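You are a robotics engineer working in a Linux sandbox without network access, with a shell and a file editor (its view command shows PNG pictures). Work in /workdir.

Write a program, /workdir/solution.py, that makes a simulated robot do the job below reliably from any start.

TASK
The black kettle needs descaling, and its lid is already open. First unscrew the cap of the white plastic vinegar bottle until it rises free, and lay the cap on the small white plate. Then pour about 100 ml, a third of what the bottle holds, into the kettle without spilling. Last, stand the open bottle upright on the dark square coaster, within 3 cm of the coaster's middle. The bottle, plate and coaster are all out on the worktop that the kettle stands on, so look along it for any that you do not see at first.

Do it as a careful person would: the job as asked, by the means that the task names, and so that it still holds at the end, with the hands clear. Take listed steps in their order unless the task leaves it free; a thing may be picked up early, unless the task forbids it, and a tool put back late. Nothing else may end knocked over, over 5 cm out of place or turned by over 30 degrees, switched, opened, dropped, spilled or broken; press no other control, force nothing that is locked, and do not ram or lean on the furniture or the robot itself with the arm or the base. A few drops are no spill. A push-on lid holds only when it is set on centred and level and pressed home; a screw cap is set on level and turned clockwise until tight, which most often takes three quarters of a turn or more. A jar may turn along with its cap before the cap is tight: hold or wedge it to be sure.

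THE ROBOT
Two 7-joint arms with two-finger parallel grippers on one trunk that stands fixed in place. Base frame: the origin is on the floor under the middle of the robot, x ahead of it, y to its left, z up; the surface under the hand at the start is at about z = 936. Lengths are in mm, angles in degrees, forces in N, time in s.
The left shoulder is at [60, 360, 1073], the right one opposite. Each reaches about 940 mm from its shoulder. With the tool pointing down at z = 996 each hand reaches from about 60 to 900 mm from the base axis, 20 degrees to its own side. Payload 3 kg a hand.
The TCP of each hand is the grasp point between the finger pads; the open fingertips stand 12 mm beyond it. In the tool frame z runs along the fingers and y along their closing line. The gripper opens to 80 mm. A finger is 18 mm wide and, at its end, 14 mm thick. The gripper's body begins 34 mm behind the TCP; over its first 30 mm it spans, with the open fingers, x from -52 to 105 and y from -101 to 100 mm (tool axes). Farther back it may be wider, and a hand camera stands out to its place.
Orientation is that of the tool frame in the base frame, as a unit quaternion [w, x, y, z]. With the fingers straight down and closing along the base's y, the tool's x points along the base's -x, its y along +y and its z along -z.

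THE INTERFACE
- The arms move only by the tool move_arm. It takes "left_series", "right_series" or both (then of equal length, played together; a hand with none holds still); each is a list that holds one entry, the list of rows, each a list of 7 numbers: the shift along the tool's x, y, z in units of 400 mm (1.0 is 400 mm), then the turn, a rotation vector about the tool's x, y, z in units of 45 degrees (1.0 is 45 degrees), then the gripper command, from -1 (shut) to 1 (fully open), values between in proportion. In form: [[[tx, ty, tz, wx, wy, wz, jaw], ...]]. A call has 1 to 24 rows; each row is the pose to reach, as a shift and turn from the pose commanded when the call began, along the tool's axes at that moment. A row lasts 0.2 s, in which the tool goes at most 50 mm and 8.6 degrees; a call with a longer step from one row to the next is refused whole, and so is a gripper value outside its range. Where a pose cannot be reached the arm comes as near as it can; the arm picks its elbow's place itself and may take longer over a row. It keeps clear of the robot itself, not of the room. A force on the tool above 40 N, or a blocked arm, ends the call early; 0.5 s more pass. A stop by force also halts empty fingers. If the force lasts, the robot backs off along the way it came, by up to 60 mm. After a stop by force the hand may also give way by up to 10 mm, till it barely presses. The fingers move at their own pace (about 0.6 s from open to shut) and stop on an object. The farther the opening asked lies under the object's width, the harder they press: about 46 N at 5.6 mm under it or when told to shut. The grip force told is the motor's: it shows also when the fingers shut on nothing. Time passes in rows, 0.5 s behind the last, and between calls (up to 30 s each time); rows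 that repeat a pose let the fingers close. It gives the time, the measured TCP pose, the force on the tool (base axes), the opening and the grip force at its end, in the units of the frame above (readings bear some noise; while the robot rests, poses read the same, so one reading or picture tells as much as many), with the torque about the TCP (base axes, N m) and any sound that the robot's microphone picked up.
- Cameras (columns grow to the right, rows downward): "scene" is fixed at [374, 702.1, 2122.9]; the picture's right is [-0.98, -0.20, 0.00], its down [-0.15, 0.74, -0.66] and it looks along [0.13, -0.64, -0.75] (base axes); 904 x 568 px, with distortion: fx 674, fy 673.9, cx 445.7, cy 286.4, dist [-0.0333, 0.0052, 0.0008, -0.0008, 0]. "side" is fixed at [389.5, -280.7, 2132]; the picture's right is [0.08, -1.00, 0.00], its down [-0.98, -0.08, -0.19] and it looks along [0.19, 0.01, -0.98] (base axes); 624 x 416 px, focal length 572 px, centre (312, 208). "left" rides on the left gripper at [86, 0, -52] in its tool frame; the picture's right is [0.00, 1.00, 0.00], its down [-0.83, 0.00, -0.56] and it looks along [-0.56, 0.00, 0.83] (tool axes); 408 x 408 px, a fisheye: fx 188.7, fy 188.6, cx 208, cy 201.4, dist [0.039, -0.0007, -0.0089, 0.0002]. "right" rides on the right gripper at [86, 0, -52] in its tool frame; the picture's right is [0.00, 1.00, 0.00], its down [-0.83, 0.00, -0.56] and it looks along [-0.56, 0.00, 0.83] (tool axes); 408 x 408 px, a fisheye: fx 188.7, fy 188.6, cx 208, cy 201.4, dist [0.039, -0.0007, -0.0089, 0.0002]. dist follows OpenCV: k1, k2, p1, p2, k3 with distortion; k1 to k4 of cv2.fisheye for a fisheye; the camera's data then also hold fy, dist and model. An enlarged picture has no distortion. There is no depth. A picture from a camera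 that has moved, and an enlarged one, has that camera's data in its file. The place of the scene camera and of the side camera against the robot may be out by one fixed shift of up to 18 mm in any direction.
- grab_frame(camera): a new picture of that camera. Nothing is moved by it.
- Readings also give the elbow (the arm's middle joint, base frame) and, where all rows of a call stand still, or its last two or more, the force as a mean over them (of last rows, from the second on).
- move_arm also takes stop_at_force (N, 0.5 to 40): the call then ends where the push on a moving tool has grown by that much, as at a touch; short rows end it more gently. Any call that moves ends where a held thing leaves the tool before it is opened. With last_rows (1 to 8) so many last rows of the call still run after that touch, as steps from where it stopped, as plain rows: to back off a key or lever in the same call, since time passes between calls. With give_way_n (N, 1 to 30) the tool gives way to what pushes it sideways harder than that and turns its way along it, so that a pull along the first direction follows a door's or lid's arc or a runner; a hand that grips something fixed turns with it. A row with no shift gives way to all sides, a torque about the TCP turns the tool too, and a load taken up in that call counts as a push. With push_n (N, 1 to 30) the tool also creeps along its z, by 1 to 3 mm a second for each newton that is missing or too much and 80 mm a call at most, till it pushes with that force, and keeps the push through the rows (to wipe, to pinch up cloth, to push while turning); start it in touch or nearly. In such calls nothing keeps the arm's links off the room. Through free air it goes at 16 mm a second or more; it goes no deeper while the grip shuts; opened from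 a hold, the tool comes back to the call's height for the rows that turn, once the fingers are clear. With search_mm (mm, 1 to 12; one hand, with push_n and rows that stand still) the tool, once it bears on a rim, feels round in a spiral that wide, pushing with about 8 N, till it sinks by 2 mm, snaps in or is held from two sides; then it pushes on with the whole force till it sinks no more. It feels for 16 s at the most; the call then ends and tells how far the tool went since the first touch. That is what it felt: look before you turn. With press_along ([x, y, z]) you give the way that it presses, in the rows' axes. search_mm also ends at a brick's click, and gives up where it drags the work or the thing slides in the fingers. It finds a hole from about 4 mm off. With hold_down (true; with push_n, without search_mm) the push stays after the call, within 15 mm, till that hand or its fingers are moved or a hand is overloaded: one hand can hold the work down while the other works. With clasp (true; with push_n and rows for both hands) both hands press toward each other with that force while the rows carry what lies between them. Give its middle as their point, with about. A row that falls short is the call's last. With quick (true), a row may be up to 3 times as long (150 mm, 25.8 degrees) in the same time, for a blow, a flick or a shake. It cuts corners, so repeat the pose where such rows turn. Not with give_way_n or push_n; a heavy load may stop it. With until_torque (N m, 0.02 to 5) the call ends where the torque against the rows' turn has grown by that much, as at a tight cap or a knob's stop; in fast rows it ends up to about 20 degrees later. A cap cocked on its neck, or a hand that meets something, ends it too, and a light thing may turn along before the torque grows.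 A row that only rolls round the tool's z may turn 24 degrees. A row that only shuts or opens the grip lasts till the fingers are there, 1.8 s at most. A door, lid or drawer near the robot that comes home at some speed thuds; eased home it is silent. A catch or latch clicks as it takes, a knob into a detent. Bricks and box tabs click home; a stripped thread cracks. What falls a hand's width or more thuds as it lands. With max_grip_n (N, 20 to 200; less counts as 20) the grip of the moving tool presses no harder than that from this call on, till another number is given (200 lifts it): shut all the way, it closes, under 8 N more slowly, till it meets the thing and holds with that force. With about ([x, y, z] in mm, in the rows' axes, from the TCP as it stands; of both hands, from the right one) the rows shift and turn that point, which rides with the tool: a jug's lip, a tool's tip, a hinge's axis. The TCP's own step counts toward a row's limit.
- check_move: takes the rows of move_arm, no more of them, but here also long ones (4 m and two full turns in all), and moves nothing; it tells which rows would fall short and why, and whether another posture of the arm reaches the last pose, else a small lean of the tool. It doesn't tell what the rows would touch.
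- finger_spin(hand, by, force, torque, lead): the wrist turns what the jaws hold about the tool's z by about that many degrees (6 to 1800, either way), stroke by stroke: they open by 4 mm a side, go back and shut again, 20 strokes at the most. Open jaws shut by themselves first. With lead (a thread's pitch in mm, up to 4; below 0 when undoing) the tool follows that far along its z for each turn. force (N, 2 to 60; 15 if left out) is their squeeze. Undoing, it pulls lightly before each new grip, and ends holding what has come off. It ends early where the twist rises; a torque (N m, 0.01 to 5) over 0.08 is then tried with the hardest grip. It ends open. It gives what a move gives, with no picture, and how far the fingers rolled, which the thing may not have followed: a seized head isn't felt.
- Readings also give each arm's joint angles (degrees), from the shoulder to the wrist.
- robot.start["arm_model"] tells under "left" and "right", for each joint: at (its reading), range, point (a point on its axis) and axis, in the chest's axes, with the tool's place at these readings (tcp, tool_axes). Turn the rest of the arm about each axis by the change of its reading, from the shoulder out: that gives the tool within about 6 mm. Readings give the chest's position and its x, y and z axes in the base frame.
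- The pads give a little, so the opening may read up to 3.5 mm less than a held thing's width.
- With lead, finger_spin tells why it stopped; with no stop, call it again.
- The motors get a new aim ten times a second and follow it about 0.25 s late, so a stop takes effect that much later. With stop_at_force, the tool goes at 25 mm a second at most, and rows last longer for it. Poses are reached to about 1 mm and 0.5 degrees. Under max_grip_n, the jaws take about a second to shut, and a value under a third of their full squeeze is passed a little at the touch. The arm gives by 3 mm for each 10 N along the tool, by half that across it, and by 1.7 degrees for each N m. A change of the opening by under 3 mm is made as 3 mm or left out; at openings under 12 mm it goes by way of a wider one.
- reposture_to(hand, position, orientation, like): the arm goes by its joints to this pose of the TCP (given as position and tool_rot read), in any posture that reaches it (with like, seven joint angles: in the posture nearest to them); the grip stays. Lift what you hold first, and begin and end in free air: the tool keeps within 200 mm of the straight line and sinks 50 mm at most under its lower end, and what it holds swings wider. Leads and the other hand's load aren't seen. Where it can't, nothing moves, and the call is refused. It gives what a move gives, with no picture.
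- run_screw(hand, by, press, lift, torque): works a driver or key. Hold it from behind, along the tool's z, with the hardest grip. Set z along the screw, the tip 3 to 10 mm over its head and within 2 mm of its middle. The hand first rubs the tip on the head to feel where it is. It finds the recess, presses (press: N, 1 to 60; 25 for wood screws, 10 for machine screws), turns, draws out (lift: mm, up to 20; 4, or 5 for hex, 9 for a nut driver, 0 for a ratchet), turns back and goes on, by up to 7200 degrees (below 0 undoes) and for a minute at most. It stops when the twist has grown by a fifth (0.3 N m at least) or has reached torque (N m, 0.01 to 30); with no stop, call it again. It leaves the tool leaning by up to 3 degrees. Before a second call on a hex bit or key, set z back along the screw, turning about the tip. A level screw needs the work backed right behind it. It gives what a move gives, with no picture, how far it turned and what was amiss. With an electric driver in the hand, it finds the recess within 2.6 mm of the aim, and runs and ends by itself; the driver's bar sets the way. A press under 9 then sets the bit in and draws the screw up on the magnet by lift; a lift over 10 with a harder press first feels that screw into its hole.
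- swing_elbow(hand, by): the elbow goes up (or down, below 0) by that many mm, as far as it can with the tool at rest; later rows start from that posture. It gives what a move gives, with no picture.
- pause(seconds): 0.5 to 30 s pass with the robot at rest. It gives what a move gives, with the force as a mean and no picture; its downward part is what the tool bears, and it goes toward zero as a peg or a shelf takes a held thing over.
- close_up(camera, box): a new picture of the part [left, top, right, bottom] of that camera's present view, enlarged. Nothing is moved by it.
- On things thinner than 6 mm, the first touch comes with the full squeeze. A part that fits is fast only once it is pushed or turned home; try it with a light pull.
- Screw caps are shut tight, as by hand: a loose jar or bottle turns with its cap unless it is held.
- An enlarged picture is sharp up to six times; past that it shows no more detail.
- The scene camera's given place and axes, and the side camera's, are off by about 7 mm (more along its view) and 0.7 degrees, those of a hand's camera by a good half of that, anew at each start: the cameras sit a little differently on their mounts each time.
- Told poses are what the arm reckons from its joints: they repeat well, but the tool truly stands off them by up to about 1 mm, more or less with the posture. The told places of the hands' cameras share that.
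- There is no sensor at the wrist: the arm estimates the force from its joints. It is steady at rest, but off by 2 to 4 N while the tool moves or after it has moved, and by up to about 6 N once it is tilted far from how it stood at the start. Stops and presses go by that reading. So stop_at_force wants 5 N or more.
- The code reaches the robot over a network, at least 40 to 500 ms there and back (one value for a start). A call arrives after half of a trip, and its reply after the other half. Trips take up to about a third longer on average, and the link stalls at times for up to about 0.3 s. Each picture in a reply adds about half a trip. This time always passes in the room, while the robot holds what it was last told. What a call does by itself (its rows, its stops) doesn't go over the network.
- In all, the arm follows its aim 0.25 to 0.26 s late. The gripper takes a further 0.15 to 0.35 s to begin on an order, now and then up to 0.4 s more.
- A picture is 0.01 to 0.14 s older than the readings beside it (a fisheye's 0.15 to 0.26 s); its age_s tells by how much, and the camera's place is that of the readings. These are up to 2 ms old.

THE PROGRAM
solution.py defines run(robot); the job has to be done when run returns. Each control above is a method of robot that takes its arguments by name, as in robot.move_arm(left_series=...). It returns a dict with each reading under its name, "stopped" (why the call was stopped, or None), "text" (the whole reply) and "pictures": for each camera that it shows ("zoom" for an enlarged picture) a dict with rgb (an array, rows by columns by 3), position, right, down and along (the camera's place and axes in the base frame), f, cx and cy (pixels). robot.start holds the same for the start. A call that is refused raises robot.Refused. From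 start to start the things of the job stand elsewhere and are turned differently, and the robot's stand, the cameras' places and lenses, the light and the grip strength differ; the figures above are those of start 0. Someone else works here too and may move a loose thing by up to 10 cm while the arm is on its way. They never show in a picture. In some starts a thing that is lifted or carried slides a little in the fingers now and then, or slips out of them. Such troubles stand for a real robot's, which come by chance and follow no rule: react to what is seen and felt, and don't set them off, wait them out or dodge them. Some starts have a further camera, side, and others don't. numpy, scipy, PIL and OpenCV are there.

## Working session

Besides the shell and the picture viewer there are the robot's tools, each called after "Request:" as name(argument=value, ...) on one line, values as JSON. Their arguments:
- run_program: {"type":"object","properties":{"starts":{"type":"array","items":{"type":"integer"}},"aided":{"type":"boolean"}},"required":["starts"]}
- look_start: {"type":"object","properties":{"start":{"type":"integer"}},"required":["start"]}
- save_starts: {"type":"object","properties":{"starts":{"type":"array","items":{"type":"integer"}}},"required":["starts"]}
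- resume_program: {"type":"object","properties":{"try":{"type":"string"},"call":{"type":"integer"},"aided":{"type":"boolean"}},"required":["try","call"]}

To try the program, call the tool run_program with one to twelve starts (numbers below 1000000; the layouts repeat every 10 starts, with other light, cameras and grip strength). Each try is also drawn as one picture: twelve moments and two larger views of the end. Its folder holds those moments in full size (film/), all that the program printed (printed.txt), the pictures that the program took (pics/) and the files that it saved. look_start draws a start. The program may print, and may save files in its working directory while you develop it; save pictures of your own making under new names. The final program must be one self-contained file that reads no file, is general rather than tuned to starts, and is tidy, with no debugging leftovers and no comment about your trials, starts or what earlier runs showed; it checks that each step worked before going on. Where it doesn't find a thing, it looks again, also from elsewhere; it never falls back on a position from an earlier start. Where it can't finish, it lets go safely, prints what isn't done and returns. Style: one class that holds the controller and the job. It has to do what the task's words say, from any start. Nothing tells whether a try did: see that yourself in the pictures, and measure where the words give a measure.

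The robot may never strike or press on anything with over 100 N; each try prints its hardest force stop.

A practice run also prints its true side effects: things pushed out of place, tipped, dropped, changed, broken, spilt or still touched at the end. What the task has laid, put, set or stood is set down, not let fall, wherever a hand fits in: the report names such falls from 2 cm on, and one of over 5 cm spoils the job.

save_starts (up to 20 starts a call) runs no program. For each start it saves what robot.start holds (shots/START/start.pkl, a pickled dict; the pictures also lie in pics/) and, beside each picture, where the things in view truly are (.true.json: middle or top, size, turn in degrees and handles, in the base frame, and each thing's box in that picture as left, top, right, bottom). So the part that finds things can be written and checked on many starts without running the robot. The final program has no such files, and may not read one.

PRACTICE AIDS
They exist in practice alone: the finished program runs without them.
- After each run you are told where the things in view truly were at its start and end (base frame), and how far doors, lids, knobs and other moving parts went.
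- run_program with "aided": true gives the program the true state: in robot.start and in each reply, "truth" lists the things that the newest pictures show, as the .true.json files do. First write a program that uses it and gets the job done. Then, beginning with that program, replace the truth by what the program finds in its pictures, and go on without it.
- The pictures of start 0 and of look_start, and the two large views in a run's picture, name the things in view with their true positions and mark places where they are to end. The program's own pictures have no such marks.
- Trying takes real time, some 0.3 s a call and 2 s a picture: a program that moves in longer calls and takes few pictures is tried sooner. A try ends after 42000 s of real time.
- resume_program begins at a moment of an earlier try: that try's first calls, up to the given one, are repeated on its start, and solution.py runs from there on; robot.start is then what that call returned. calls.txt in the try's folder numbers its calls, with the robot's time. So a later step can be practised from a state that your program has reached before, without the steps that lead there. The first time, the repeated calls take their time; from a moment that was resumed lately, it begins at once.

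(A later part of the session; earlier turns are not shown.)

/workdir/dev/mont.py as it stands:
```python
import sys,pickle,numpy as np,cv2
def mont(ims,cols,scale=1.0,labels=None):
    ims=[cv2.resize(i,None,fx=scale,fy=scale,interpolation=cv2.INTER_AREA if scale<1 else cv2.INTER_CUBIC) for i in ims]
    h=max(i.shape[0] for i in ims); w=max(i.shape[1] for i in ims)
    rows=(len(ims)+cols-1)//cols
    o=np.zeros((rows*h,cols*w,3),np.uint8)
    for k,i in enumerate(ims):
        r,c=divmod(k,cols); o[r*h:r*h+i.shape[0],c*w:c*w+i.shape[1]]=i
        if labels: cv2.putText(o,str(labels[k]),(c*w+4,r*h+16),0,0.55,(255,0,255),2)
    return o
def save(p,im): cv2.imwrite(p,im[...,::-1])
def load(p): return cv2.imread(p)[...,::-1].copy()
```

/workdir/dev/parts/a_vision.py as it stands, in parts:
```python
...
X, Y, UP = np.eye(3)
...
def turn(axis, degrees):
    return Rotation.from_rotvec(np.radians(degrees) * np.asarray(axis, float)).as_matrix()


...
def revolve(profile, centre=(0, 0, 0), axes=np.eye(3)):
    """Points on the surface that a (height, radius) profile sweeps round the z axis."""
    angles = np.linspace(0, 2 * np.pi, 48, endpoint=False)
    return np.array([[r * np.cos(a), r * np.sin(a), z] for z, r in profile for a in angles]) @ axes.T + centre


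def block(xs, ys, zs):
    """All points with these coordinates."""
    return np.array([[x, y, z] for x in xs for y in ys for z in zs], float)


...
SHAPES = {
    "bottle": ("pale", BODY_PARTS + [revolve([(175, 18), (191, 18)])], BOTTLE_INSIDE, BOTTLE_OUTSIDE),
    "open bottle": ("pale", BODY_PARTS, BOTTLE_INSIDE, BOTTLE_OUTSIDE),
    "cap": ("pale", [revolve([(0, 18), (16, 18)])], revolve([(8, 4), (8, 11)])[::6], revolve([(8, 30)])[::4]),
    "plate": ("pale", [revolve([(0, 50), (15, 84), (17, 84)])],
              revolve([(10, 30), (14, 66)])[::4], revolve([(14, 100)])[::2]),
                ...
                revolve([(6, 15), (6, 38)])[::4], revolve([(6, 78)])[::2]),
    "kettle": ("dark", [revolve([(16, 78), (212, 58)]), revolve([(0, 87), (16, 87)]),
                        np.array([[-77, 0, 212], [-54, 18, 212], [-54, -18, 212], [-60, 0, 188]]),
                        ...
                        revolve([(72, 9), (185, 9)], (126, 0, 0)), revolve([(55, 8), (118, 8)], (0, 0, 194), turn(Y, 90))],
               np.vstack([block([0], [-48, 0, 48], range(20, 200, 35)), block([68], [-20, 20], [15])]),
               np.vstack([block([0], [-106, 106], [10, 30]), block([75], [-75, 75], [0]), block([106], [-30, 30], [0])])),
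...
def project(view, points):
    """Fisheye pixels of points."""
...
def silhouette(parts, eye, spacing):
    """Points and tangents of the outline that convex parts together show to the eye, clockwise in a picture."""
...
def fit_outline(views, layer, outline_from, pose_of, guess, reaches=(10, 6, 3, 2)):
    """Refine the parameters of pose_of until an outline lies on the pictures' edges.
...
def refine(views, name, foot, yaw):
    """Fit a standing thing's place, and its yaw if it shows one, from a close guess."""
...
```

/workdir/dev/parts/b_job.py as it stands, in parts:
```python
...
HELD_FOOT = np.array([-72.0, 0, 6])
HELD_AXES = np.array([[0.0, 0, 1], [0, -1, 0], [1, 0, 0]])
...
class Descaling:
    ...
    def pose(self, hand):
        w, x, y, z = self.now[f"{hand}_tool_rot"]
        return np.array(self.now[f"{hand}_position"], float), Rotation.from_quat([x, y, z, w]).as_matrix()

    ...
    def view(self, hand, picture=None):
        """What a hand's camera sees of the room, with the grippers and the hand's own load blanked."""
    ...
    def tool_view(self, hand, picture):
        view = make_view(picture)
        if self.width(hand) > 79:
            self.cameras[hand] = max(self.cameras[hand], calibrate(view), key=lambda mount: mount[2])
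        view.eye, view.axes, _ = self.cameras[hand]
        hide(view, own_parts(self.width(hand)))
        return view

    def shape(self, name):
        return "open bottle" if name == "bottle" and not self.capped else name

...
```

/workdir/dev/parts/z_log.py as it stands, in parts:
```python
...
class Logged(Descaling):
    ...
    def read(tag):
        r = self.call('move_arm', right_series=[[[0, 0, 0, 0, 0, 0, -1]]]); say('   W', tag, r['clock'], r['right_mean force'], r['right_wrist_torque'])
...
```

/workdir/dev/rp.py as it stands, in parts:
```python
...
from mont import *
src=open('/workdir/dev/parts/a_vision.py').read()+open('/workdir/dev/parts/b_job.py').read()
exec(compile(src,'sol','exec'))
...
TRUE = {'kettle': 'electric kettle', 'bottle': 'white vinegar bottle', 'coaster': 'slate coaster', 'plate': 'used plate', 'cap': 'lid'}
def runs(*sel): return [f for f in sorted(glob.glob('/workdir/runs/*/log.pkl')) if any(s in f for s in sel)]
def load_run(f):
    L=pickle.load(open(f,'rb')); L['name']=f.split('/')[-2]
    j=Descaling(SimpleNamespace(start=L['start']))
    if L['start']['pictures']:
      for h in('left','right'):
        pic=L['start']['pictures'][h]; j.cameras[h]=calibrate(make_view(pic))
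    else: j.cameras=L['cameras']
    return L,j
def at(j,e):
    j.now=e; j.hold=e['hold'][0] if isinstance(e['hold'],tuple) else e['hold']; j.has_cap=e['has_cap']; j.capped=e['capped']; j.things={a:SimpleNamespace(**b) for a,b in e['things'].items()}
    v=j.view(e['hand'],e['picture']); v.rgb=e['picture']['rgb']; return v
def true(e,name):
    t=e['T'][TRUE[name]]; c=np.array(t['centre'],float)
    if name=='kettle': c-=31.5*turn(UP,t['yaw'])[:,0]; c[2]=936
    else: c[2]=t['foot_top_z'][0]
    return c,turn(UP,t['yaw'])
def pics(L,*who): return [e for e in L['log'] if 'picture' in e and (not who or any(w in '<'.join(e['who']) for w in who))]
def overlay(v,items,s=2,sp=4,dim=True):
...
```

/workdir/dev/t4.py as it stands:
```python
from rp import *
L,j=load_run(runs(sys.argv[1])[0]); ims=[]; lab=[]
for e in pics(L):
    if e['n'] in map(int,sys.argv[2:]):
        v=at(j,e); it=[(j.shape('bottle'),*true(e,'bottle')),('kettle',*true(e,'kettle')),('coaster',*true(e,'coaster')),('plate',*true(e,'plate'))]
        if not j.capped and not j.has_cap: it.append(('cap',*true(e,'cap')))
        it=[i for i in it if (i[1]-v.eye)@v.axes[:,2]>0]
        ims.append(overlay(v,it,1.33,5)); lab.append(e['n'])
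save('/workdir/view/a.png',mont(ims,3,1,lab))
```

```bash
cd /workdir; grep " W " runs/011_start29/log.txt; grep -v " W \|meter" runs/011_start29/log.txt | grep "hold \|refine\|spot\|STOP" | cut -c1-150
```

```text
   W still 108.3 [-0.3, 0.73, -2.5] [-0.04, 0.1, 0.08]
   W still 109.2 [-0.3, 0.73, -2.48] [-0.04, 0.09, 0.08]
   W still 110.2 [-0.33, 0.72, -2.47] [-0.03, 0.08, 0.11]
   W still 111.2 [-0.34, 0.69, -2.47] [-0.01, 0.08, 0.09]
   W 0.1 114.9 [0.81, 1.31, -2.0] [0.13, 0.1, -0.04]
   W 0.1 115.9 [0.81, 1.31, -1.97] [0.13, 0.11, -0.05]
   W -0.1 119.6 [0.04, 2.31, -2.2] [-0.13, 0.1, 0.08]
   W -0.1 120.6 [0.02, 2.31, -2.19] [-0.11, 0.11, 0.08]
   W 0.2 124.3 [1.17, 1.85, -3.0] [-0.19, -0.05, -0.11]
   W 0.2 125.3 [1.17, 1.84, -3.01] [-0.2, -0.05, -0.1]
   W -0.2 129.0 [1.94, 2.63, -2.36] [-0.11, 0.16, -0.09]
   W -0.2 130.0 [1.96, 2.6, -2.34] [-0.1, 0.17, -0.09]
   W 0.15 133.7 [1.54, 2.61, -2.47] [-0.02, 0.17, -0.06]
   W 0.15 134.7 [1.54, 2.59, -2.45] [-0.03, 0.18, -0.07]
   W -0.15 138.4 [0.75, 2.15, -1.46] [0.02, 0.03, 0.05]
   W -0.15 139.4 [0.71, 2.15, -1.44] [0.03, 0.03, 0.05]
   W 0.3 142.1 [1.52, 2.54, -1.98] [-0.13, 0.15, -0.18]
   W 0.3 143.1 [1.5, 2.52, -1.97] [-0.12, 0.14, -0.16]
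   W -0.3 145.8 [0.62, 1.84, -1.54] [-0.03, -0.04, -0.02]
   W -0.3 146.8 [0.61, 1.84, -1.54] [-0.03, -0.04, -0.01]
   W -0.2 150.6 [0.86, 0.51, -1.51] [-0.07, -0.01, -0.05]
   W -0.2 151.5 [0.88, 0.51, -1.5] [-0.08, -0.02, -0.06]
   W -0.2 155.2 [0.91, 1.89, -2.66] [-0.22, -0.13, -0.2]
   W -0.2 156.2 [0.9, 1.9, -2.66] [-0.19, -0.13, -0.2]
   W 0.2 159.9 [-0.18, 1.22, -3.38] [-0.19, 0.0, -0.02]
   W 0.2 160.9 [-0.19, 1.21, -3.37] [-0.21, 0.01, -0.02]
   W 0.2 164.6 [0.47, 2.03, -1.65] [0.01, -0.01, 0.15]
   W 0.2 165.6 [0.49, 2.04, -1.66] [0.01, -0.01, 0.16]
     spot kettle [ 844.6 -440.   936. ] yaw -107 score 0.99 sup 0.60 err [-0.6  0.6]
     spot bottle [ 718.6 -210.4  936. ] yaw 0 score 1.00 sup 0.75 err [-1.4 -0.4]
     spot plate [533.3  84.  936. ] yaw 0 score 1.00 sup 0.90 err [-0.7 -1. ]
     spot coaster [734.3  34.8 936. ] yaw 37 score 1.00 sup 0.77 err [-0.7 -0.2]
      refine kettle [ 846.8 -440.3  936. ] -104 0.57 err [1.6 0.3]
      refine bottle [ 720.2 -210.7  936. ] 0 0.81 err [ 0.2 -0.7]
      refine bottle [ 719.9 -210.   936. ] 0 0.65 err [-0.1  0. ]
      refine bottle [ 719.4 -209.7  936. ] 0 0.63 err [-0.6  0.3]
      refine bottle [ 718.9 -209.4  936. ] 0 0.79 err [-1.1  0.6]
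      hold [0.2 1.8] 0.77
      hold [-4.2  0.3] 0.34
      hold [-3.8  0.7] 0.35
19 32.9 lower_to_touch<set_down<shift_bottle<unscrew r [ 508.9 -185.3 1013.5] F[ 0.9 -0.4 -1. ] w69.2/42 B [18.5 -2.2  7.7] t5/0 STOP stopped in row 1
20 34.2 lower_to_touch<set_down<shift_bottle<unscrew r [ 508.9 -185.4 1013.4] F[ 1.2 -0.7 -0.7] w69.0/41 B [18.6 -1.6  8.3] t5/0 STOP stopped in row 3
      hold [-19.    1.9] 0.25
      hold [-4.4 -1.8] 0.27
      refine bottle [ 517.2 -190.3  936. ] 0 0.33 err [ 1.2 -1.3]
27 66.9 unscrew l [ 513.3 -191.4 1132.8] F[ 0.2  0.1 -1.3] w34.6/43 B [18.1 -0.1  7.4] t1/1 STOP it has come off its thread and is still held 
      refine plate [534.2  83.7 936. ] 0 0.85 err [ 0.2 -1.3]
      refine plate [534.3  84.8 936. ] 0 0.77 err [ 0.3 -0.2]
      refine plate [533.7  84.4 936. ] 0 0.79 err [-0.3 -0.6]
37 82.3 lower_to_touch<lay_cap l [534.   84.  957.3] F[ 1.4 -0.6  0.3] w34.4/43 B [18.  -0.3  7.2] t1/1 C [-2.  -0.   5.3] t0 STOP stopped in row 9 (l
      refine cap [535.7  83.3 944. ] 0 0.58 err [-0.3 -0.7]
      hold [-4.4  1.5] 0.82
      hold [-4.3  1.6] 0.77
      hold [-4.2  1.7] 0.71
      refine kettle [ 841.9 -439.   936. ] -104 0.49 err [-3.2  1.5]
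      hold [-4.6  1.5] 0.84
      hold [-4.4  1.8] 0.8
      hold [-4.3  1.6] 0.78
      hold [-5.1  1.1] 0.71
      refine coaster [735.8  33.1 936. ] 37 0.67 err [ 0.8 -1.9]
      hold [-4.9  1. ] 0.86
      refine coaster [735.8  33.1 936. ] 37 0.0 err [ 0.8 -1.9]
     spot coaster NOT FOUND
      hold [-15.2   2.2] 0.67
     spot coaster [736.2  32.8 936. ] yaw 37 score 1.00 sup 0.77 err [ 1.2 -2.2]
      hold [-15.    1.8] 0.67
      refine coaster [736.6  32.6 936. ] 38 0.64 err [ 1.6 -2.4]
      hold [-14.9   2.3] 0.7
      refine coaster [736.6  32.6 936. ] 38 0.0 err [ 1.6 -2.4]
     spot coaster NOT FOUND
      hold [-15.1   2.2] 0.7
     spot coaster [737.1  33.2 936. ] yaw 37 score 0.99 sup 0.70 err [ 2.1 -1.8]
      hold [-20.1   1.8] 0.66
      refine coaster [737.4  32.9 936. ] 37 0.67 err [ 2.4 -2.1]
      hold [-19.7   7.8] 0.63
      refine coaster [736.9  34.5 936. ] 38 0.1 err [ 1.9 -0.5]
     spot coaster NOT FOUND
      hold [-20.7   2.9] 0.59
     spot coaster [737.3  32.5 936. ] yaw 37 score 1.00 sup 0.77 err [ 2.3 -2.5]
      hold [-20.6   1.7] 0.6
      refine coaster [736.9  32.2 936. ] 38 0.64 err [ 1.9 -2.8]
      hold [-19.8   6.6] 0.61
      refine coaster [733.6  37.3 936. ] 38 0.08 err [-1.4  2.3]
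     spot coaster NOT FOUND
      hold [-20.4   2.7] 0.53
     spot coaster [736.9  32.1 936. ] yaw 36 score 0.99 sup 0.77 err [ 1.9 -2.9]
      hold [-21.2   1.4] 0.55
      refine coaster [737.6  32.6 936. ] 36 0.61 err [ 2.6 -2.4]
      hold [-19.8   7.6] 0.59
      refine coaster [730.6  34.8 936. ] 37 0.35 err [-4.4 -0.2]
     spot coaster NOT FOUND
      hold [-24.7   3. ] 0.6
     spot coaster [736.6  32.1 936. ] yaw 36 score 1.00 sup 0.83 err [ 1.6 -2.9]
      hold [-30.8   1.8] 0.57
      refine coaster [736.8  33.1 936. ] 37 0.61 err [ 1.8 -1.9]
      hold [-31.    2.6] 0.62
      refine coaster [735.7  31.2 936. ] 37 0.65 err [ 0.7 -3.8]
157 280.4 lower_to_touch<set_down<stand_on_coaster r [ 729.4   31.6 1045.6] F[ 0.4 -1.1  4.9] w67.3/43 B [-7.6 -0.3  7.7] t4/0 STOP stopped in row 19 
      refine coaster [738.3  31.6 936. ] 37 0.63 err [ 3.3 -3.4]
      refine bottle [728.1  31.3 942. ] 0 0.67 err [-2.9 -0.7]
```

```bash
cd /workdir/dev; sed -n 14,42p ../runs/011_start29/log.txt | cut -c1-170; python3 t4.py 011_start29 14 16 18 21 24 101 2>&1 | tail -3; grep -n "view<stays<stand" ../runs/011_start29/log.txt | cut -c1-60 | head -4
```

```text
      refine bottle [ 719.9 -210.   936. ] 0 0.65 err [-0.1  0. ]
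8 14.6 move<close_in<take_bottle<shift_bottle<unscrew r [ 642.1 -154.  1007.2] F[1.7 1.1 5.8] w80.0/0  
9 14.6 view<stays<close_in<take_bottle<shift_bottle<unscrew r [ 642.1 -154.  1007.2] F[1.7 1.1 5.8] w80.0/0  
      refine bottle [ 719.4 -209.7  936. ] 0 0.63 err [-0.6  0.3]
10 16.6 move<close_in<take_bottle<shift_bottle<unscrew r [ 677.9 -179.7 1008.1] F[0.7 2.5 4.1] w80.0/0  
11 16.6 view<stays<close_in<take_bottle<shift_bottle<unscrew r [ 677.9 -179.7 1008.1] F[0.7 2.5 4.1] w80.0/0  
      refine bottle [ 718.9 -209.4  936. ] 0 0.79 err [-1.1  0.6]
12 19.0 move<close_in<take_bottle<shift_bottle<unscrew r [ 714.  -206.6 1007.8] F[0.  1.1 1.5] w80.0/0  
13 21.1 grip<take_bottle<shift_bottle<unscrew r [ 713.8 -206.3 1008. ] F[0.  0.7 1.2] w67.8/42  
14 21.1 slide<lift_bottle<shift_bottle<unscrew r [ 713.8 -206.3 1008. ] F[0.  0.7 1.2] w67.8/42 B [22.  -0.8  7.1] t0/0  
      hold [0.2 1.8] 0.77
15 24.2 move<carry<lift_bottle<shift_bottle<unscrew r [ 713.8 -206.2 1042.6] F[ 2.7  0.6 -1.2] w69.2/43 B [18.4 -2.   7.5] t5/0  
16 24.2 slide<keeps_hold<lift_bottle<shift_bottle<unscrew r [ 713.8 -206.2 1042.6] F[ 2.7  0.6 -1.2] w69.2/43 B [18.4 -2.   7.5] t5/0  
      hold [-4.2  0.3] 0.34
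17 28.1 move<carry<set_down<shift_bottle<unscrew r [ 508.8 -184.7 1042.5] F[ 2.3  0.7 -0.3] w69.2/42 B [18.5 -1.9  8.2] t5/0  
18 28.1 slide<set_down<shift_bottle<unscrew r [ 508.8 -184.7 1042.5] F[ 2.3  0.7 -0.3] w69.2/42 B [19.5 -1.9  8.2] t5/0  
      hold [-3.8  0.7] 0.35
19 32.9 lower_to_touch<set_down<shift_bottle<unscrew r [ 508.9 -185.3 1013.5] F[ 0.9 -0.4 -1. ] w69.2/42 B [18.5 -2.2  7.7] t5/0 STOP stopped in row 17 (right hand): the 
20 34.2 lower_to_touch<set_down<shift_bottle<unscrew r [ 508.9 -185.4 1013.4] F[ 1.2 -0.7 -0.7] w69.0/41 B [18.6 -1.6  8.3] t5/0 STOP stopped in row 3 (right hand): the f
21 34.2 slide<keeps_hold<shift_bottle<unscrew r [ 508.9 -185.4 1013.4] F[ 1.2 -0.7 -0.7] w69.0/41 B [18.6 -1.6  8.3] t5/0  
      hold [-19.    1.9] 0.25
22 34.2 slide<unscrew r [ 508.9 -185.4 1013.4] F[ 1.2 -0.7 -0.7] w69.0/41 B [18.6 -2.3  7.6] t5/0  
      hold [-4.4 -1.8] 0.27
23 39.5 move<unscrew l [ 514.9 -190.7 1199.3] F[ 1.1  0.2 -1.4] w80.0/0 B [18.9 -1.6  8.3] t5/0  
24 39.5 view<unscrew l [ 514.9 -190.7 1199.3] F[ 1.1  0.2 -1.4] w80.0/0 B [18.9 -2.3  7.6] t5/0  
      refine bottle [ 517.2 -190.3  936. ] 0 0.33 err [ 1.2 -1.3]
25 42.3 move<unscrew l [ 514.5 -190.7 1124.1] F[1.6 0.3 0. ] w56.0/0 B [18.6 -1.7  8.6] t5/0  
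26 44.4 grip<unscrew l [ 514.9 -190.4 1124.3] F[ 4.6  1.4 -0.7] w34.6/43 B [18.7 -0.7  7.3] t2/0  
27 66.9 unscrew l [ 513.3 -191.4 1132.8] F[ 0.2  0.1 -1.3] w34.6/43 B [18.1 -0.1  7.4] t1/1 STOP it has come off its thread and is still held 
153:98 179.4 view<stays<stand_on_coaster l [ 381.   250.  13
158:101 183.2 view<stays<stand_on_coaster l [ 381.1  250.1 1
171:109 198.1 view<stays<stand_on_coaster l [ 380.1  249.8 1
176:112 201.7 view<stays<stand_on_coaster l [ 380.2  249.9 1
```

View /workdir/view/a.png

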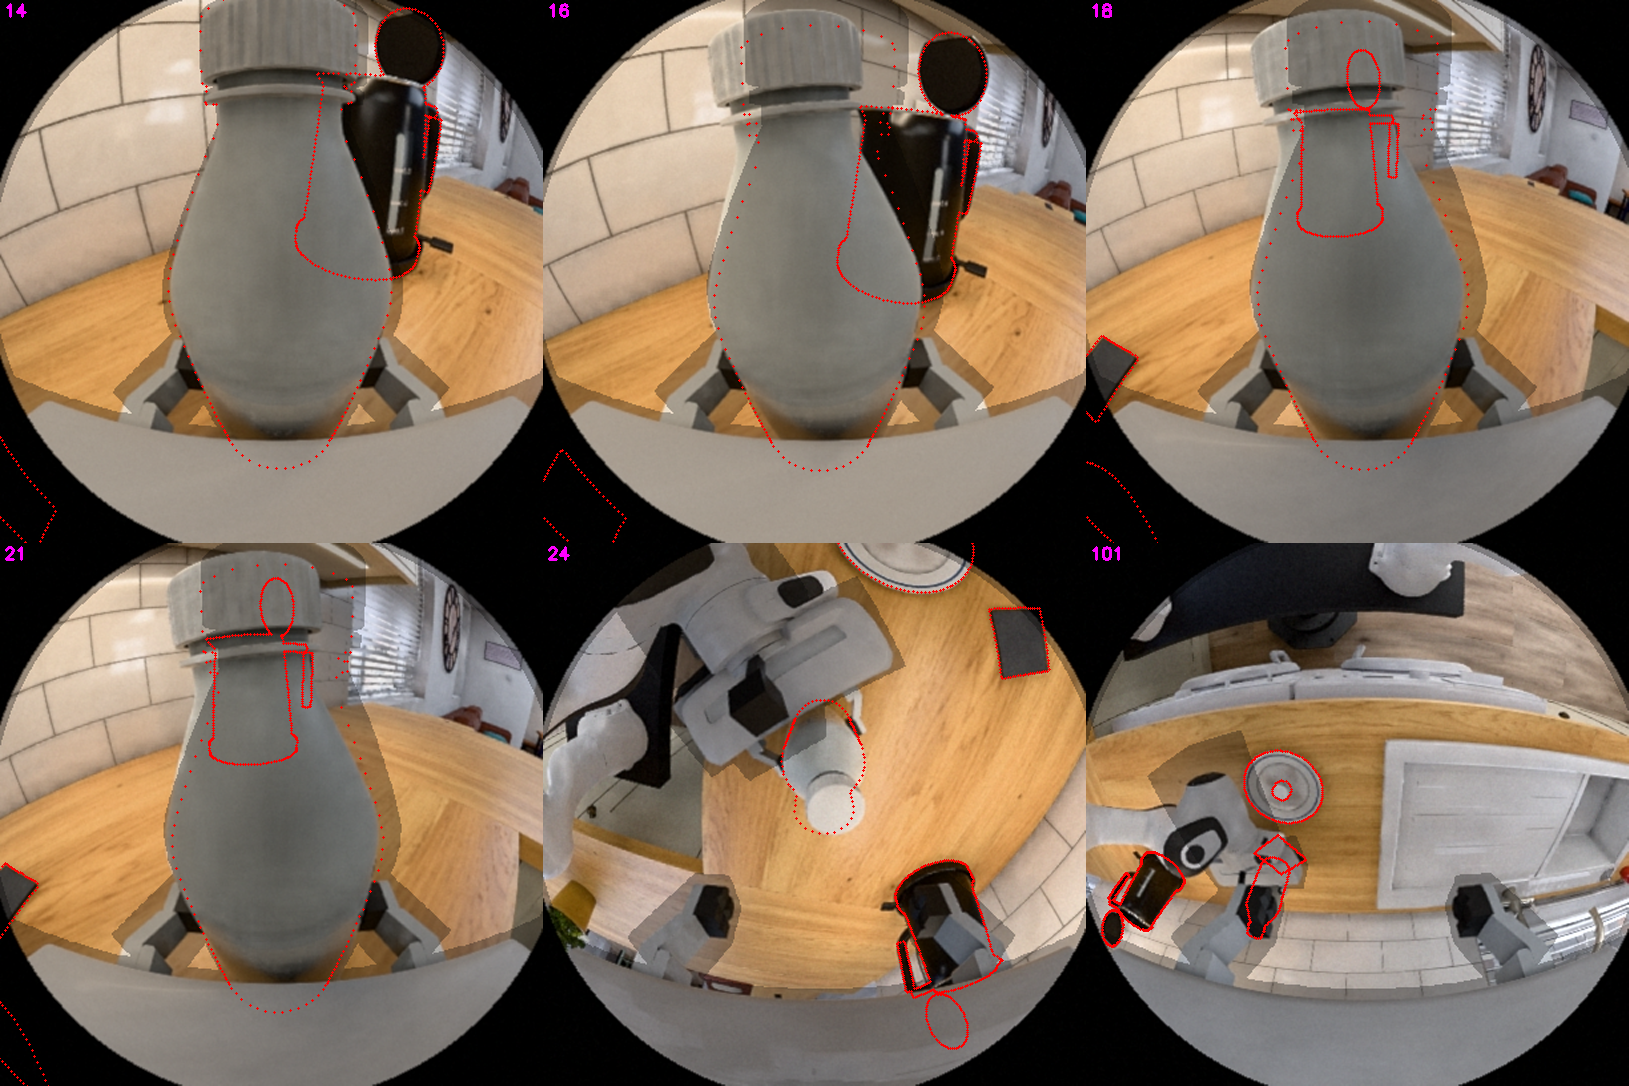

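```bash
cd /workdir/dev; cat > s4.py <<'E'
from rp import *
def pose_of(p):
    T=turn(UP,p[2])@turn(Y,p[3]); return T@HELD_FOOT+[p[0],0,p[1]],T@HELD_AXES
def fit(j,view):
    parts = SHAPES[j.shape("bottle")][1]
    return [fit_outline([view], None, lambda eye: silhouette(parts, eye, 2.0), pose_of, [-s,0,r,0],(10,6,4,3,2)) for s in range(0,49,8) for r in (-4,0,4)]
for f in runs(*sys.argv[1:]):
    L,j=load_run(f); last=None
    for e in pics(L,'measure_hold','slide'):
        if e['clock']==last: continue
        last=e['clock']
        at(j,e); view=j.tool_view('right',e['picture']); t0=time.time(); res=fit(j,view); p,s=max(res,key=lambda r:r[1])
        P,R=j.pose('right'); t=e['T'][TRUE['bottle']]; b=(np.array(t['centre'])-P)@R
        ft,ax=pose_of(p); c=ft+94*ax[:,2]; tilt=np.degrees(np.arccos((R@ax)[2,2]))
        print(L['name'][-2:],e['n'],'c' if e['capped'] else 'o',p,'err',c-b,'tilt %.1f/%d'%(tilt,t['tilt']),'%.2f'%s)
E
python3 s4.py 010 011 | awk '{print}' | column -c 200
```

```text
bash: column: command not found
```

```bash
cd /workdir/dev; cat > s2.py <<'E'
from rp import *
ims=[];lab=[]
for f in runs('011'):
    L,j=load_run(f)
    for e in pics(L,'view<stays<pour','stays<survey'):
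        v=at(j,e); t=true(e,'kettle')
        c=project(v,t[0]+[0,0,150]); x0,y0=int(max(0,c[0]-70)*4),int(max(0,c[1]-95)*4)
        im=overlay(v,[('kettle',*t)],4,5)[y0:y0+760,x0:x0+540]; ims.append(im); lab.append(L['name'])
save('/workdir/view/b.png',mont(ims[1:4],3,1,lab[1:4]))
E
python3 s2.py
```

```text
(no output)
```

View /workdir/view/b.png

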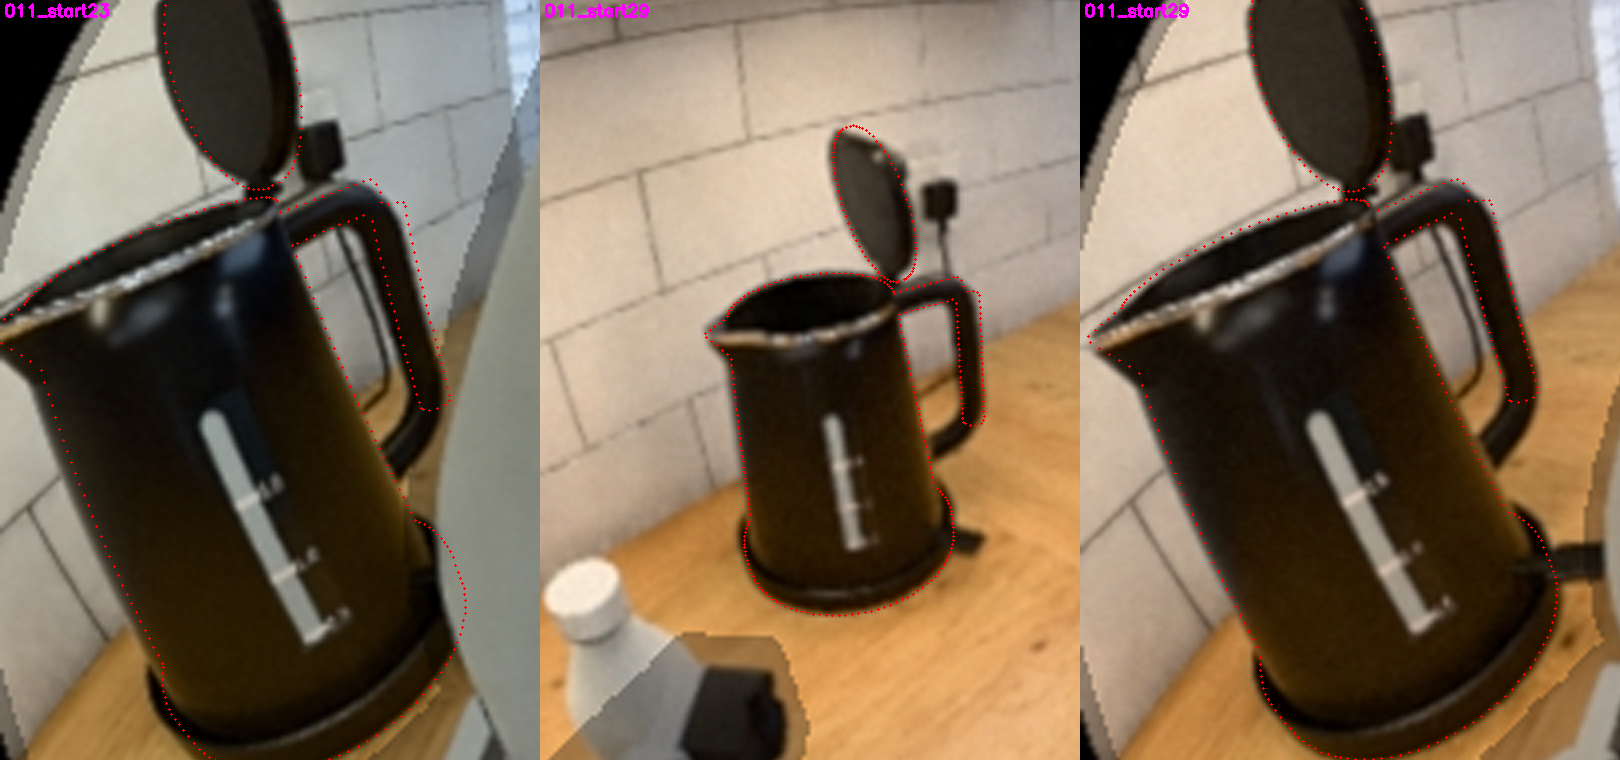

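```bash
cd /workdir/dev; python3 s4.py 010 011 > /tmp/s4.txt; awk '{printf "%s%s", $0, (NR%2? "   ||  ":"\n")}' /tmp/s4.txt | tr -s ' '
```

```text
22 15 c [-3.2 0.7 0.4 2. ] err [-2.3 0.1 0.1] tilt 2.0/0 0.74 || 22 18 c [-0.5 0.6 0.4 -1. ] err [-0.3 0.3 1.3] tilt 0.5/1 0.69
22 42 o [-1.1 0.6 0.4 -0.4] err [-0.3 -0.1 1.1] tilt 1.0/1 0.86 || 22 46 o [-1.5 -0.2 0.5 -1. ] err [-1. -0.3 0.1] tilt 63.3/64 0.75
22 48 o [-1. 1.1 0.4 -0.3] err [-0.8 -0.2 0.5] tilt 0.5/1 0.88 || 22 54 o [-1.9 0. 0.4 -0.8] err [-1. 0. -0.1] tilt 0.5/0 0.84
23 15 c [ 0.1 -0.3 0.5 -1.1] err [-0.3 -0.2 -0.5] tilt 1.0/0 0.79 || 23 18 c [-25.6 2.1 -0. 0.7] err [ 0.5 -1.1 2.4] tilt 1.8/0 0.51
24 15 c [-0.7 -0.4 -0.6 -0.1] err [-0.7 -0.4 0.1] tilt 0.7/0 0.85 || 24 18 c [-0.4 -0.5 -0.6 -0.4] err [-0.3 -0.3 -0.1] tilt 0.7/0 0.94
24 42 o [-0.5 -0.2 -0.6 0.5] err [-0.4 -0.3 -0.1] tilt 1.0/1 0.83 || 24 46 o [-0.6 -0.6 -0.5 0.2] err [-1.5 -0.3 0. ] tilt 64.5/64 0.86
24 48 o [-3.4 -1.8 -0.6 0.2] err [-0.7 -0.7 0.1] tilt 0.5/1 0.92 || 24 54 o [-16.6 -3.2 -0.6 -0.9] err [-0.9 -0.6 0. ] tilt 1.1/0 0.88
25 15 c [-1.7 0.9 -0.8 -0.3] err [-0.7 -0.8 1. ] tilt 0.8/0 0.71 || 25 18 c [-1.9 0.8 -0.7 -0.6] err [-0.5 -0.4 0.9] tilt 1.7/1 0.83
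25 42 o [-1.4 1.2 -0.6 -0.4] err [-0.5 0. 1.7] tilt 0.7/1 0.92 || 25 46 o [-2.1 0.9 -0.6 -0.4] err [-0.7 -0.8 1.4] tilt 64.4/64 0.92
25 48 o [-2.4 0.9 -0.7 -0.2] err [-1.6 0.1 0.6] tilt 1.4/1 0.91 || 25 54 o [-2.1 0.5 -0.6 -0.7] err [-1. -0.5 0.8] tilt 0.9/1 0.93
26 15 c [ 0. 1.6 -0.4 -0.4] err [ 0.1 -0.5 1. ] tilt 0.5/0 0.73 || 26 18 c [-0.3 1.3 -0.5 -0.5] err [ 0.4 -0.9 0.7] tilt 1.2/1 0.78
26 42 o [-0.9 1.2 -0.4 -0.4] err [-0.2 0. 0.6] tilt 0.5/1 0.89 || 26 46 o [-1. 1.2 -0.4 -0.5] err [-0.2 -0.3 0.1] tilt 64.3/64 0.90
26 48 o [-1. 1.4 -0.4 -0.5] err [-0.5 -0.5 1. ] tilt 0.6/1 0.94 || 26 54 o [-1. 0.8 -0.4 -1.1] err [-0.5 -0. 0.7] tilt 1.1/0 0.87
27 15 c [-3.8 3.2 -0.3 6.7] err [-3. -0.2 0.3] tilt 6.8/0 0.66 || 27 18 c [-5.6 4.1 -0.3 9.8] err [-4.2 -0.1 0.4] tilt 6.9/3 0.70
27 42 o [-0.2 7.2 -0.4 5.1] err [0.8 0.1 4.1] tilt 2.1/1 0.66 || 27 46 o [-5. 11.5 -0.1 3.8] err [1.1 0. 6. ] tilt 63.7/64 0.64
27 48 o [-9.8 4.4 -0.1 -0.7] err [ 0.4 -0.2 0.5] tilt 4.4/4 0.84 || 27 54 o [-10.4 3.3 -0.1 -1.3] err [ 0. 0.2 -0.4] tilt 5.0/4 0.89
28 15 c [-2.5 -0.4 0. 0. ] err [-1.7 -0.4 0.5] tilt 0.3/0 0.84 || 28 18 c [-1.9 -0.1 0.1 0.1] err [-0.8 -0. 1.1] tilt 0.1/0 0.83
28 42 o [-1.6 0.2 -0.1 -0.5] err [-0.8 0.6 0.6] tilt 0.3/0 0.93 || 28 46 o [-1.6 0.9 -0.1 -0.1] err [-0.2 -0.7 1.6] tilt 63.9/64 0.88
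28 48 o [-1.8 -0.1 -0.1 -0.7] err [-0.7 0.7 0.4] tilt 0.8/0 0.94 || 28 54 o [-9.9 -0.1 -0.1 -2.7] err [-0.6 0. 1.1] tilt 2.1/1 0.89
29 15 c [-0. 0.4 0.1 -0.3] err [ 0.2 -0.3 0.4] tilt 0.2/0 0.88 || 29 18 c [-10.7 0.1 -0. -2.2] err [-0.2 0. 0.5] tilt 1.9/2 0.79
29 42 o [-10.5 0.2 -0.1 -2.7] err [0.1 0. 1.2] tilt 0.8/1 0.84 || 29 46 o [-16.8 -0.9 -0.1 -3.7] err [-0.1 -0.1 -0.3] tilt 63.7/64 0.79
29 48 o [-22.7 -0.8 -0.1 -4.2] err [-1. -0.2 0.1] tilt 2.0/1 0.85 || 29 54 o [-22.6 -1.2 -0. -5.3] err [-0. 0.3 0.3] tilt 3.0/2 0.77
23 14 c [ 0.2 1.3 0.3 -1. ] err [-0. -0.2 0.1] tilt 1.0/0 0.85 || 23 16 c [ 0. 1.3 0.2 -0.9] err [ 0. -0.7 -0.1] tilt 0.9/0 0.86
23 18 c [ 0.1 1.5 0.3 -0.6] err [-0.6 -0.4 -0.2] tilt 1.1/0 0.78 || 23 20 c [0.1 3.5 0.4 1.4] err [ 0.3 -0. 1. ] tilt 0.9/0 0.64
23 42 o [ 0.2 1.3 0.5 -0.5] err [-0. -0.1 -0.7] tilt 1.0/0 0.73 || 23 44 o [ 0.3 1.3 0.5 -0.4] err [ 0.2 -0.4 -0.5] tilt 0.7/0 0.84
23 46 o [-0.1 1.5 0.5 0.1] err [ 0.3 -0.7 -0.5] tilt 0.5/0 0.88 || 23 50 o [-0. 0.9 0.5 -0.5] err [-0.4 0.7 -0.5] tilt 63.5/64 0.90
23 92 o [-0.4 1.1 0.4 -0.1] err [-0.9 0.3 -0.7] tilt 0.3/1 0.93 || 23 94 o [-0.5 1.8 0.2 -0.1] err [ 0.2 -0.5 -0.6] tilt 0.2/0 0.80
23 96 o [-0.6 1.6 0.2 -0.5] err [-0.7 -0.8 -0.1] tilt 0.6/0 0.88 || 23 99 o [-0.2 1.6 0.2 -0.6] err [ 0.6 -0.9 0.2] tilt 0.7/0 0.94
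23 102 o [-0.7 1.7 0.2 -0.1] err [-0.3 -0.5 -0.8] tilt 0.2/0 0.83 || 23 107 o [-0.6 1.7 0.2 -0.4] err [-0.3 -0.2 -0.9] tilt 0.4/0 0.93
23 110 o [-0.3 1.6 0.2 -0.6] err [ 0.1 -0.5 -0.4] tilt 0.8/0 0.95 || 23 113 o [-0.6 1.7 0.1 -0.1] err [0.4 0.3 0.2] tilt 0.3/0 0.84
23 118 o [-0.4 1.7 0.2 -0.4] err [-0.3 -0.7 0.1] tilt 0.5/0 0.89 || 23 121 o [-0.2 1.6 0.2 -0.6] err [ 0.4 -0. -0.5] tilt 0.7/0 0.97
23 124 o [-3.1 3.9 0.1 -1.3] err [-0.4 0. 0.3] tilt 1.3/1 0.86 || 23 129 o [-3. 3.8 0.1 -1.7] err [-0.2 -0.6 -0.3] tilt 1.7/1 0.85
23 132 o [-2.9 3.7 0.2 -1.9] err [-0.9 -0.3 -0.3] tilt 2.1/1 0.91 || 23 135 o [-8.9 4. 0.1 -2. ] err [-0.5 -0.2 0.6] tilt 1.9/2 0.86
23 140 o [-14.8 3.9 0.1 -3.8] err [ 0.1 -0.7 -0.4] tilt 3.6/3 0.78 || 23 143 o [-14.8 3.8 0.1 -3.8] err [-0.1 -0.8 -0.8] tilt 3.9/3 0.83
23 146 o [-15.1 3.9 0.1 -3.4] err [-0.4 -0.7 0.7] tilt 3.4/3 0.76 || 23 151 o [-14.5 3.9 0.1 -3.9] err [ 0.3 -0.9 -0.1] tilt 4.1/3 0.79
23 154 o [-14.9 3.8 0.1 -3.9] err [ 0.2 -1.6 0.1] tilt 3.8/3 0.85 || 29 14 c [-0.3 1.5 -0.5 0.4] err [-0.3 0.6 0.2] tilt 0.4/0 0.86
29 16 c [-3.2 2.4 -5.1 -0.3] err [0.2 0.1 1. ] tilt 5.1/5 0.84 || 29 18 c [-3. 2.5 -5.1 -0.4] err [-0.7 -0.1 0.4] tilt 5.1/5 0.81
29 21 c [-2.8 2.2 -4.8 -0.6] err [ 0.4 -0.3 0.1] tilt 4.9/5 0.80 || 29 43 o [-4.5 1.5 0.2 1.1] err [-0.4 0.4 -0.1] tilt 1.2/1 0.78
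29 45 o [-4.4 1.9 0. 0.8] err [-0.1 -0.4 0.4] tilt 0.9/1 0.76 || 29 47 o [-4.4 2.3 -0.2 0.8] err [-0.1 0.3 0.8] tilt 0.6/0 0.81
29 51 o [-4.5 2. -0.2 0.6] err [0.7 0.2 0.1] tilt 64.2/64 0.86 || 29 93 o [-4.2 1.9 -0.2 0.3] err [ 0.7 -0.1 0.4] tilt 0.3/1 0.92
29 95 o [-4.5 2.3 -0.1 0.8] err [-0.1 -0.1 0.8] tilt 0.8/0 0.79 || 29 97 o [-5.2 2. -0. 1.5] err [-1.3 0.6 -0. ] tilt 1.3/0 0.78
29 100 o [-4.9 1.2 -0.2 0.3] err [-1. -0.1 0.1] tilt 0.4/1 0.89 || 29 103 o [-14.3 2. -0.1 -2.4] err [0.1 0.4 1. ] tilt 2.4/2 0.81
29 108 o [-14.3 1.3 0.1 -2.8] err [0.2 0.1 0.8] tilt 2.8/2 0.85 || 29 111 o [-14.3 0.8 -0.1 -2.9] err [-0.4 -0.2 0.2] tilt 2.9/2 0.84
29 114 o [-14.2 2.1 -0.1 -2.3] err [-0.2 0.1 0.7] tilt 2.3/2 0.82 || 29 119 o [-19.6 1.2 -0.1 -4.6] err [-0.7 0.3 1.5] tilt 4.7/3 0.81
29 122 o [-19.8 0.8 -0.1 -3.8] err [-1. -0.1 0.5] tilt 3.9/3 0.83 || 29 125 o [-20.1 2. -0.1 -3.3] err [-1.4 0.3 1. ] tilt 3.4/3 0.82
29 130 o [-19.7 1.2 -0. -4.4] err [-0.6 0.4 0.3] tilt 4.4/3 0.84 || 29 133 o [-19.8 1. -0.1 -3.7] err [-0.5 -0.3 0.4] tilt 4.0/3 0.84
29 136 o [-20.1 2. -0.1 -3.3] err [-0.2 -0.5 1. ] tilt 3.4/3 0.83 || 29 141 o [-19.8 1.2 0. -4.2] err [-0.9 0.1 1.4] tilt 4.2/3 0.82
29 144 o [-19.8 0.7 -0.1 -3.9] err [-0.3 -0.3 0.5] tilt 3.9/3 0.79 || 29 147 o [-24.3 1.8 -0.1 -3.9] err [-0.9 -0.4 1.3] tilt 3.9/4 0.79
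29 152 o [-30.5 0.8 -0. -4.9] err [-0.7 -0.4 0.6] tilt 5.1/4 0.80 || 29 155 o [-30.4 0.5 -0.1 -4.4] err [-0.6 -0.5 -0.1] tilt 4.4/4 0.83
```

```bash
cd /workdir/dev; cat > s9.py <<'E'
from rp import *
V=[]
for f in runs('009','010','011'):
    L,j=load_run(f)
    for e in pics(L,'stays<survey')+(pics(L,'view<stays<pour')*3 if '011' in f else []): V.append((at(j,e),true(e,'kettle')[0]))
def parts(p):
    return [revolve([(16,p['r0']),(p['h'],p['r1'])]), revolve([(0,p['rb']),(p['hb'],p['rb'])]),
      np.array([[p['sp'],0,212],[-54,18,212],[-54,-18,212],[-60,0,p['sz']]]),
      revolve([(-p['lt'],p['lr']),(p['lt'],p['lr'])],(p['lx'],0,p['lz']),turn(Y,82)),
      revolve([(p['h0'],p['hr']),(p['h1'],p['hr'])],(p['hx'],0,0)), revolve([(55,p['tr']),(p['tx'],p['tr'])],(0,0,p['tz']),turn(Y,90))]
p=dict(r0=78,r1=58,h=212,rb=87,hb=16,sp=-77,sz=188,lt=2,lr=56,lx=53,lz=271,h0=72,h1=185,hr=9,hx=126,tr=8,tx=118,tz=194)
def score(p,show=False):
    SHAPES['kettle']=('dark',parts(p),*SHAPES['kettle'][2:]); R=[refine([v],'kettle',t,-105) for v,t in V]
    E=np.array([(r.foot-t)[:2] for r,(v,t) in zip(R,V)]); S=np.array([r.support for r in R])
    if show: print(E.mean(0),E.std(0),S.round(2).tolist(),E[-8:].tolist())
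    return S.mean()-0.02*np.sqrt((E**2).sum(1).mean())
best=score(p,True)
for it in range(2):
  for k in p:
    if k=='h': continue
    for d in (1,-1):
        d*= 3 if k in('h0','h1','tx','sz','sp','hb') else 1
        while True:
            q={**p,k:p[k]+d}; s=score(q)
            if s>best+0.0015 and q['lt']>0: p,best=q,s
            else: break
print(p,best); score(p,True)
E
time python3 s9.py
```

```text
[-0.8  1.8] [2.5 2.1] [0.57, 0.57, 0.55, 0.57, 0.56, 0.63, 0.52, 0.57, 0.6, 0.57, 0.61, 0.49, 0.49, 0.49, 0.56, 0.5, 0.5, 0.5] [[1.8198420833473392, 4.111146752471427], [2.3984535298493483, 4.418473369644744], [2.3984535298493483, 4.418473369644744], [2.3984535298493483, 4.418473369644744], [1.6925607082137049, 0.3533696290995181], [-3.2002158489932526, 1.3919957630801036], [-3.2002158489932526, 1.3919957630801036], [-3.2002158489932526, 1.3919957630801036]]
{'r0': 80, 'r1': 58, 'h': 212, 'rb': 88, 'hb': 28, 'sp': -80, 'sz': 188, 'lt': 2, 'lr': 56, 'lx': 53, 'lz': 273, 'h0': 72, 'h1': 185, 'hr': 10, 'hx': 125, 'tr': 8, 'tx': 118, 'tz': 193} 0.5586122235074434
[-0.6  1. ] [1.9 2.1] [0.64, 0.63, 0.61, 0.62, 0.61, 0.66, 0.55, 0.6, 0.66, 0.65, 0.64, 0.6, 0.6, 0.6, 0.62, 0.63, 0.63, 0.63] [[2.6492833792780175, 3.3976070546387973], [-0.8071706421044382, 3.5728756331980094], [-0.8071706421044382, 3.5728756331980094], [-0.8071706421044382, 3.5728756331980094], [2.0721453715451617, -0.5243834939138878], [-1.809549769230557, 0.35664508048677135], [-1.809549769230557, 0.35664508048677135], [-1.809549769230557, 0.35664508048677135]]
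real	0m54.732s
user	0m54.424s
sys	0m0.216s
```

```bash
cd /workdir/dev; python3 - <<'E'
s=open('parts/a_vision.py').read()
a=s.index('    "kettle": ("dark", [revolve([(16, 78)'); b=s.index('               np.vstack([block([0], [-48, 0, 48]')
s=s[:a]+'''    "kettle": ("dark", [revolve([(16, 80), (212, 58)]), revolve([(0, 88), (28, 88)]),
                        np.array([[-80, 0, 212], [-54, 18, 212], [-54, -18, 212], [-60, 0, 188]]),
                        revolve([(-2, 56), (2, 56)], (53, 0, 273), turn(Y, 82)),
                        revolve([(72, 10), (185, 10)], (125, 0, 0)),
                        revolve([(55, 8), (118, 8)], (0, 0, 193), turn(Y, 90))],
'''+s[b:]
open('parts/a_vision.py','w').write(s)
E
cat > s10.py <<'E'
from rp import *
exec(open('s4.py').read().split('for f in runs')[0].split('\n',1)[1])
L,j=load_run(runs('010_start27')[0]); ims=[]; print(j.cameras['right'][0],j.cameras['right'][2], L['cameras']['right'][0],L['cameras']['right'][2])
for e in pics(L,'measure_hold')[:3]:
    at(j,e); view=j.tool_view('right',e['picture']); view.rgb=e['picture']['rgb']; p,s=max(fit(j,view),key=lambda r:r[1])
    ims.append(overlay(view,[(j.shape('bottle'),*pose_of(p))],2,2)[0:700,140:680])
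save('/workdir/view/b.png',mont(ims,3,1,['','','']))
E
python3 s10.py
```

```text
[ 82.2  -0.  -46.2] 0.8205778121130431 [ 82.   -0.1 -46.2] 0.8877551020408163
```

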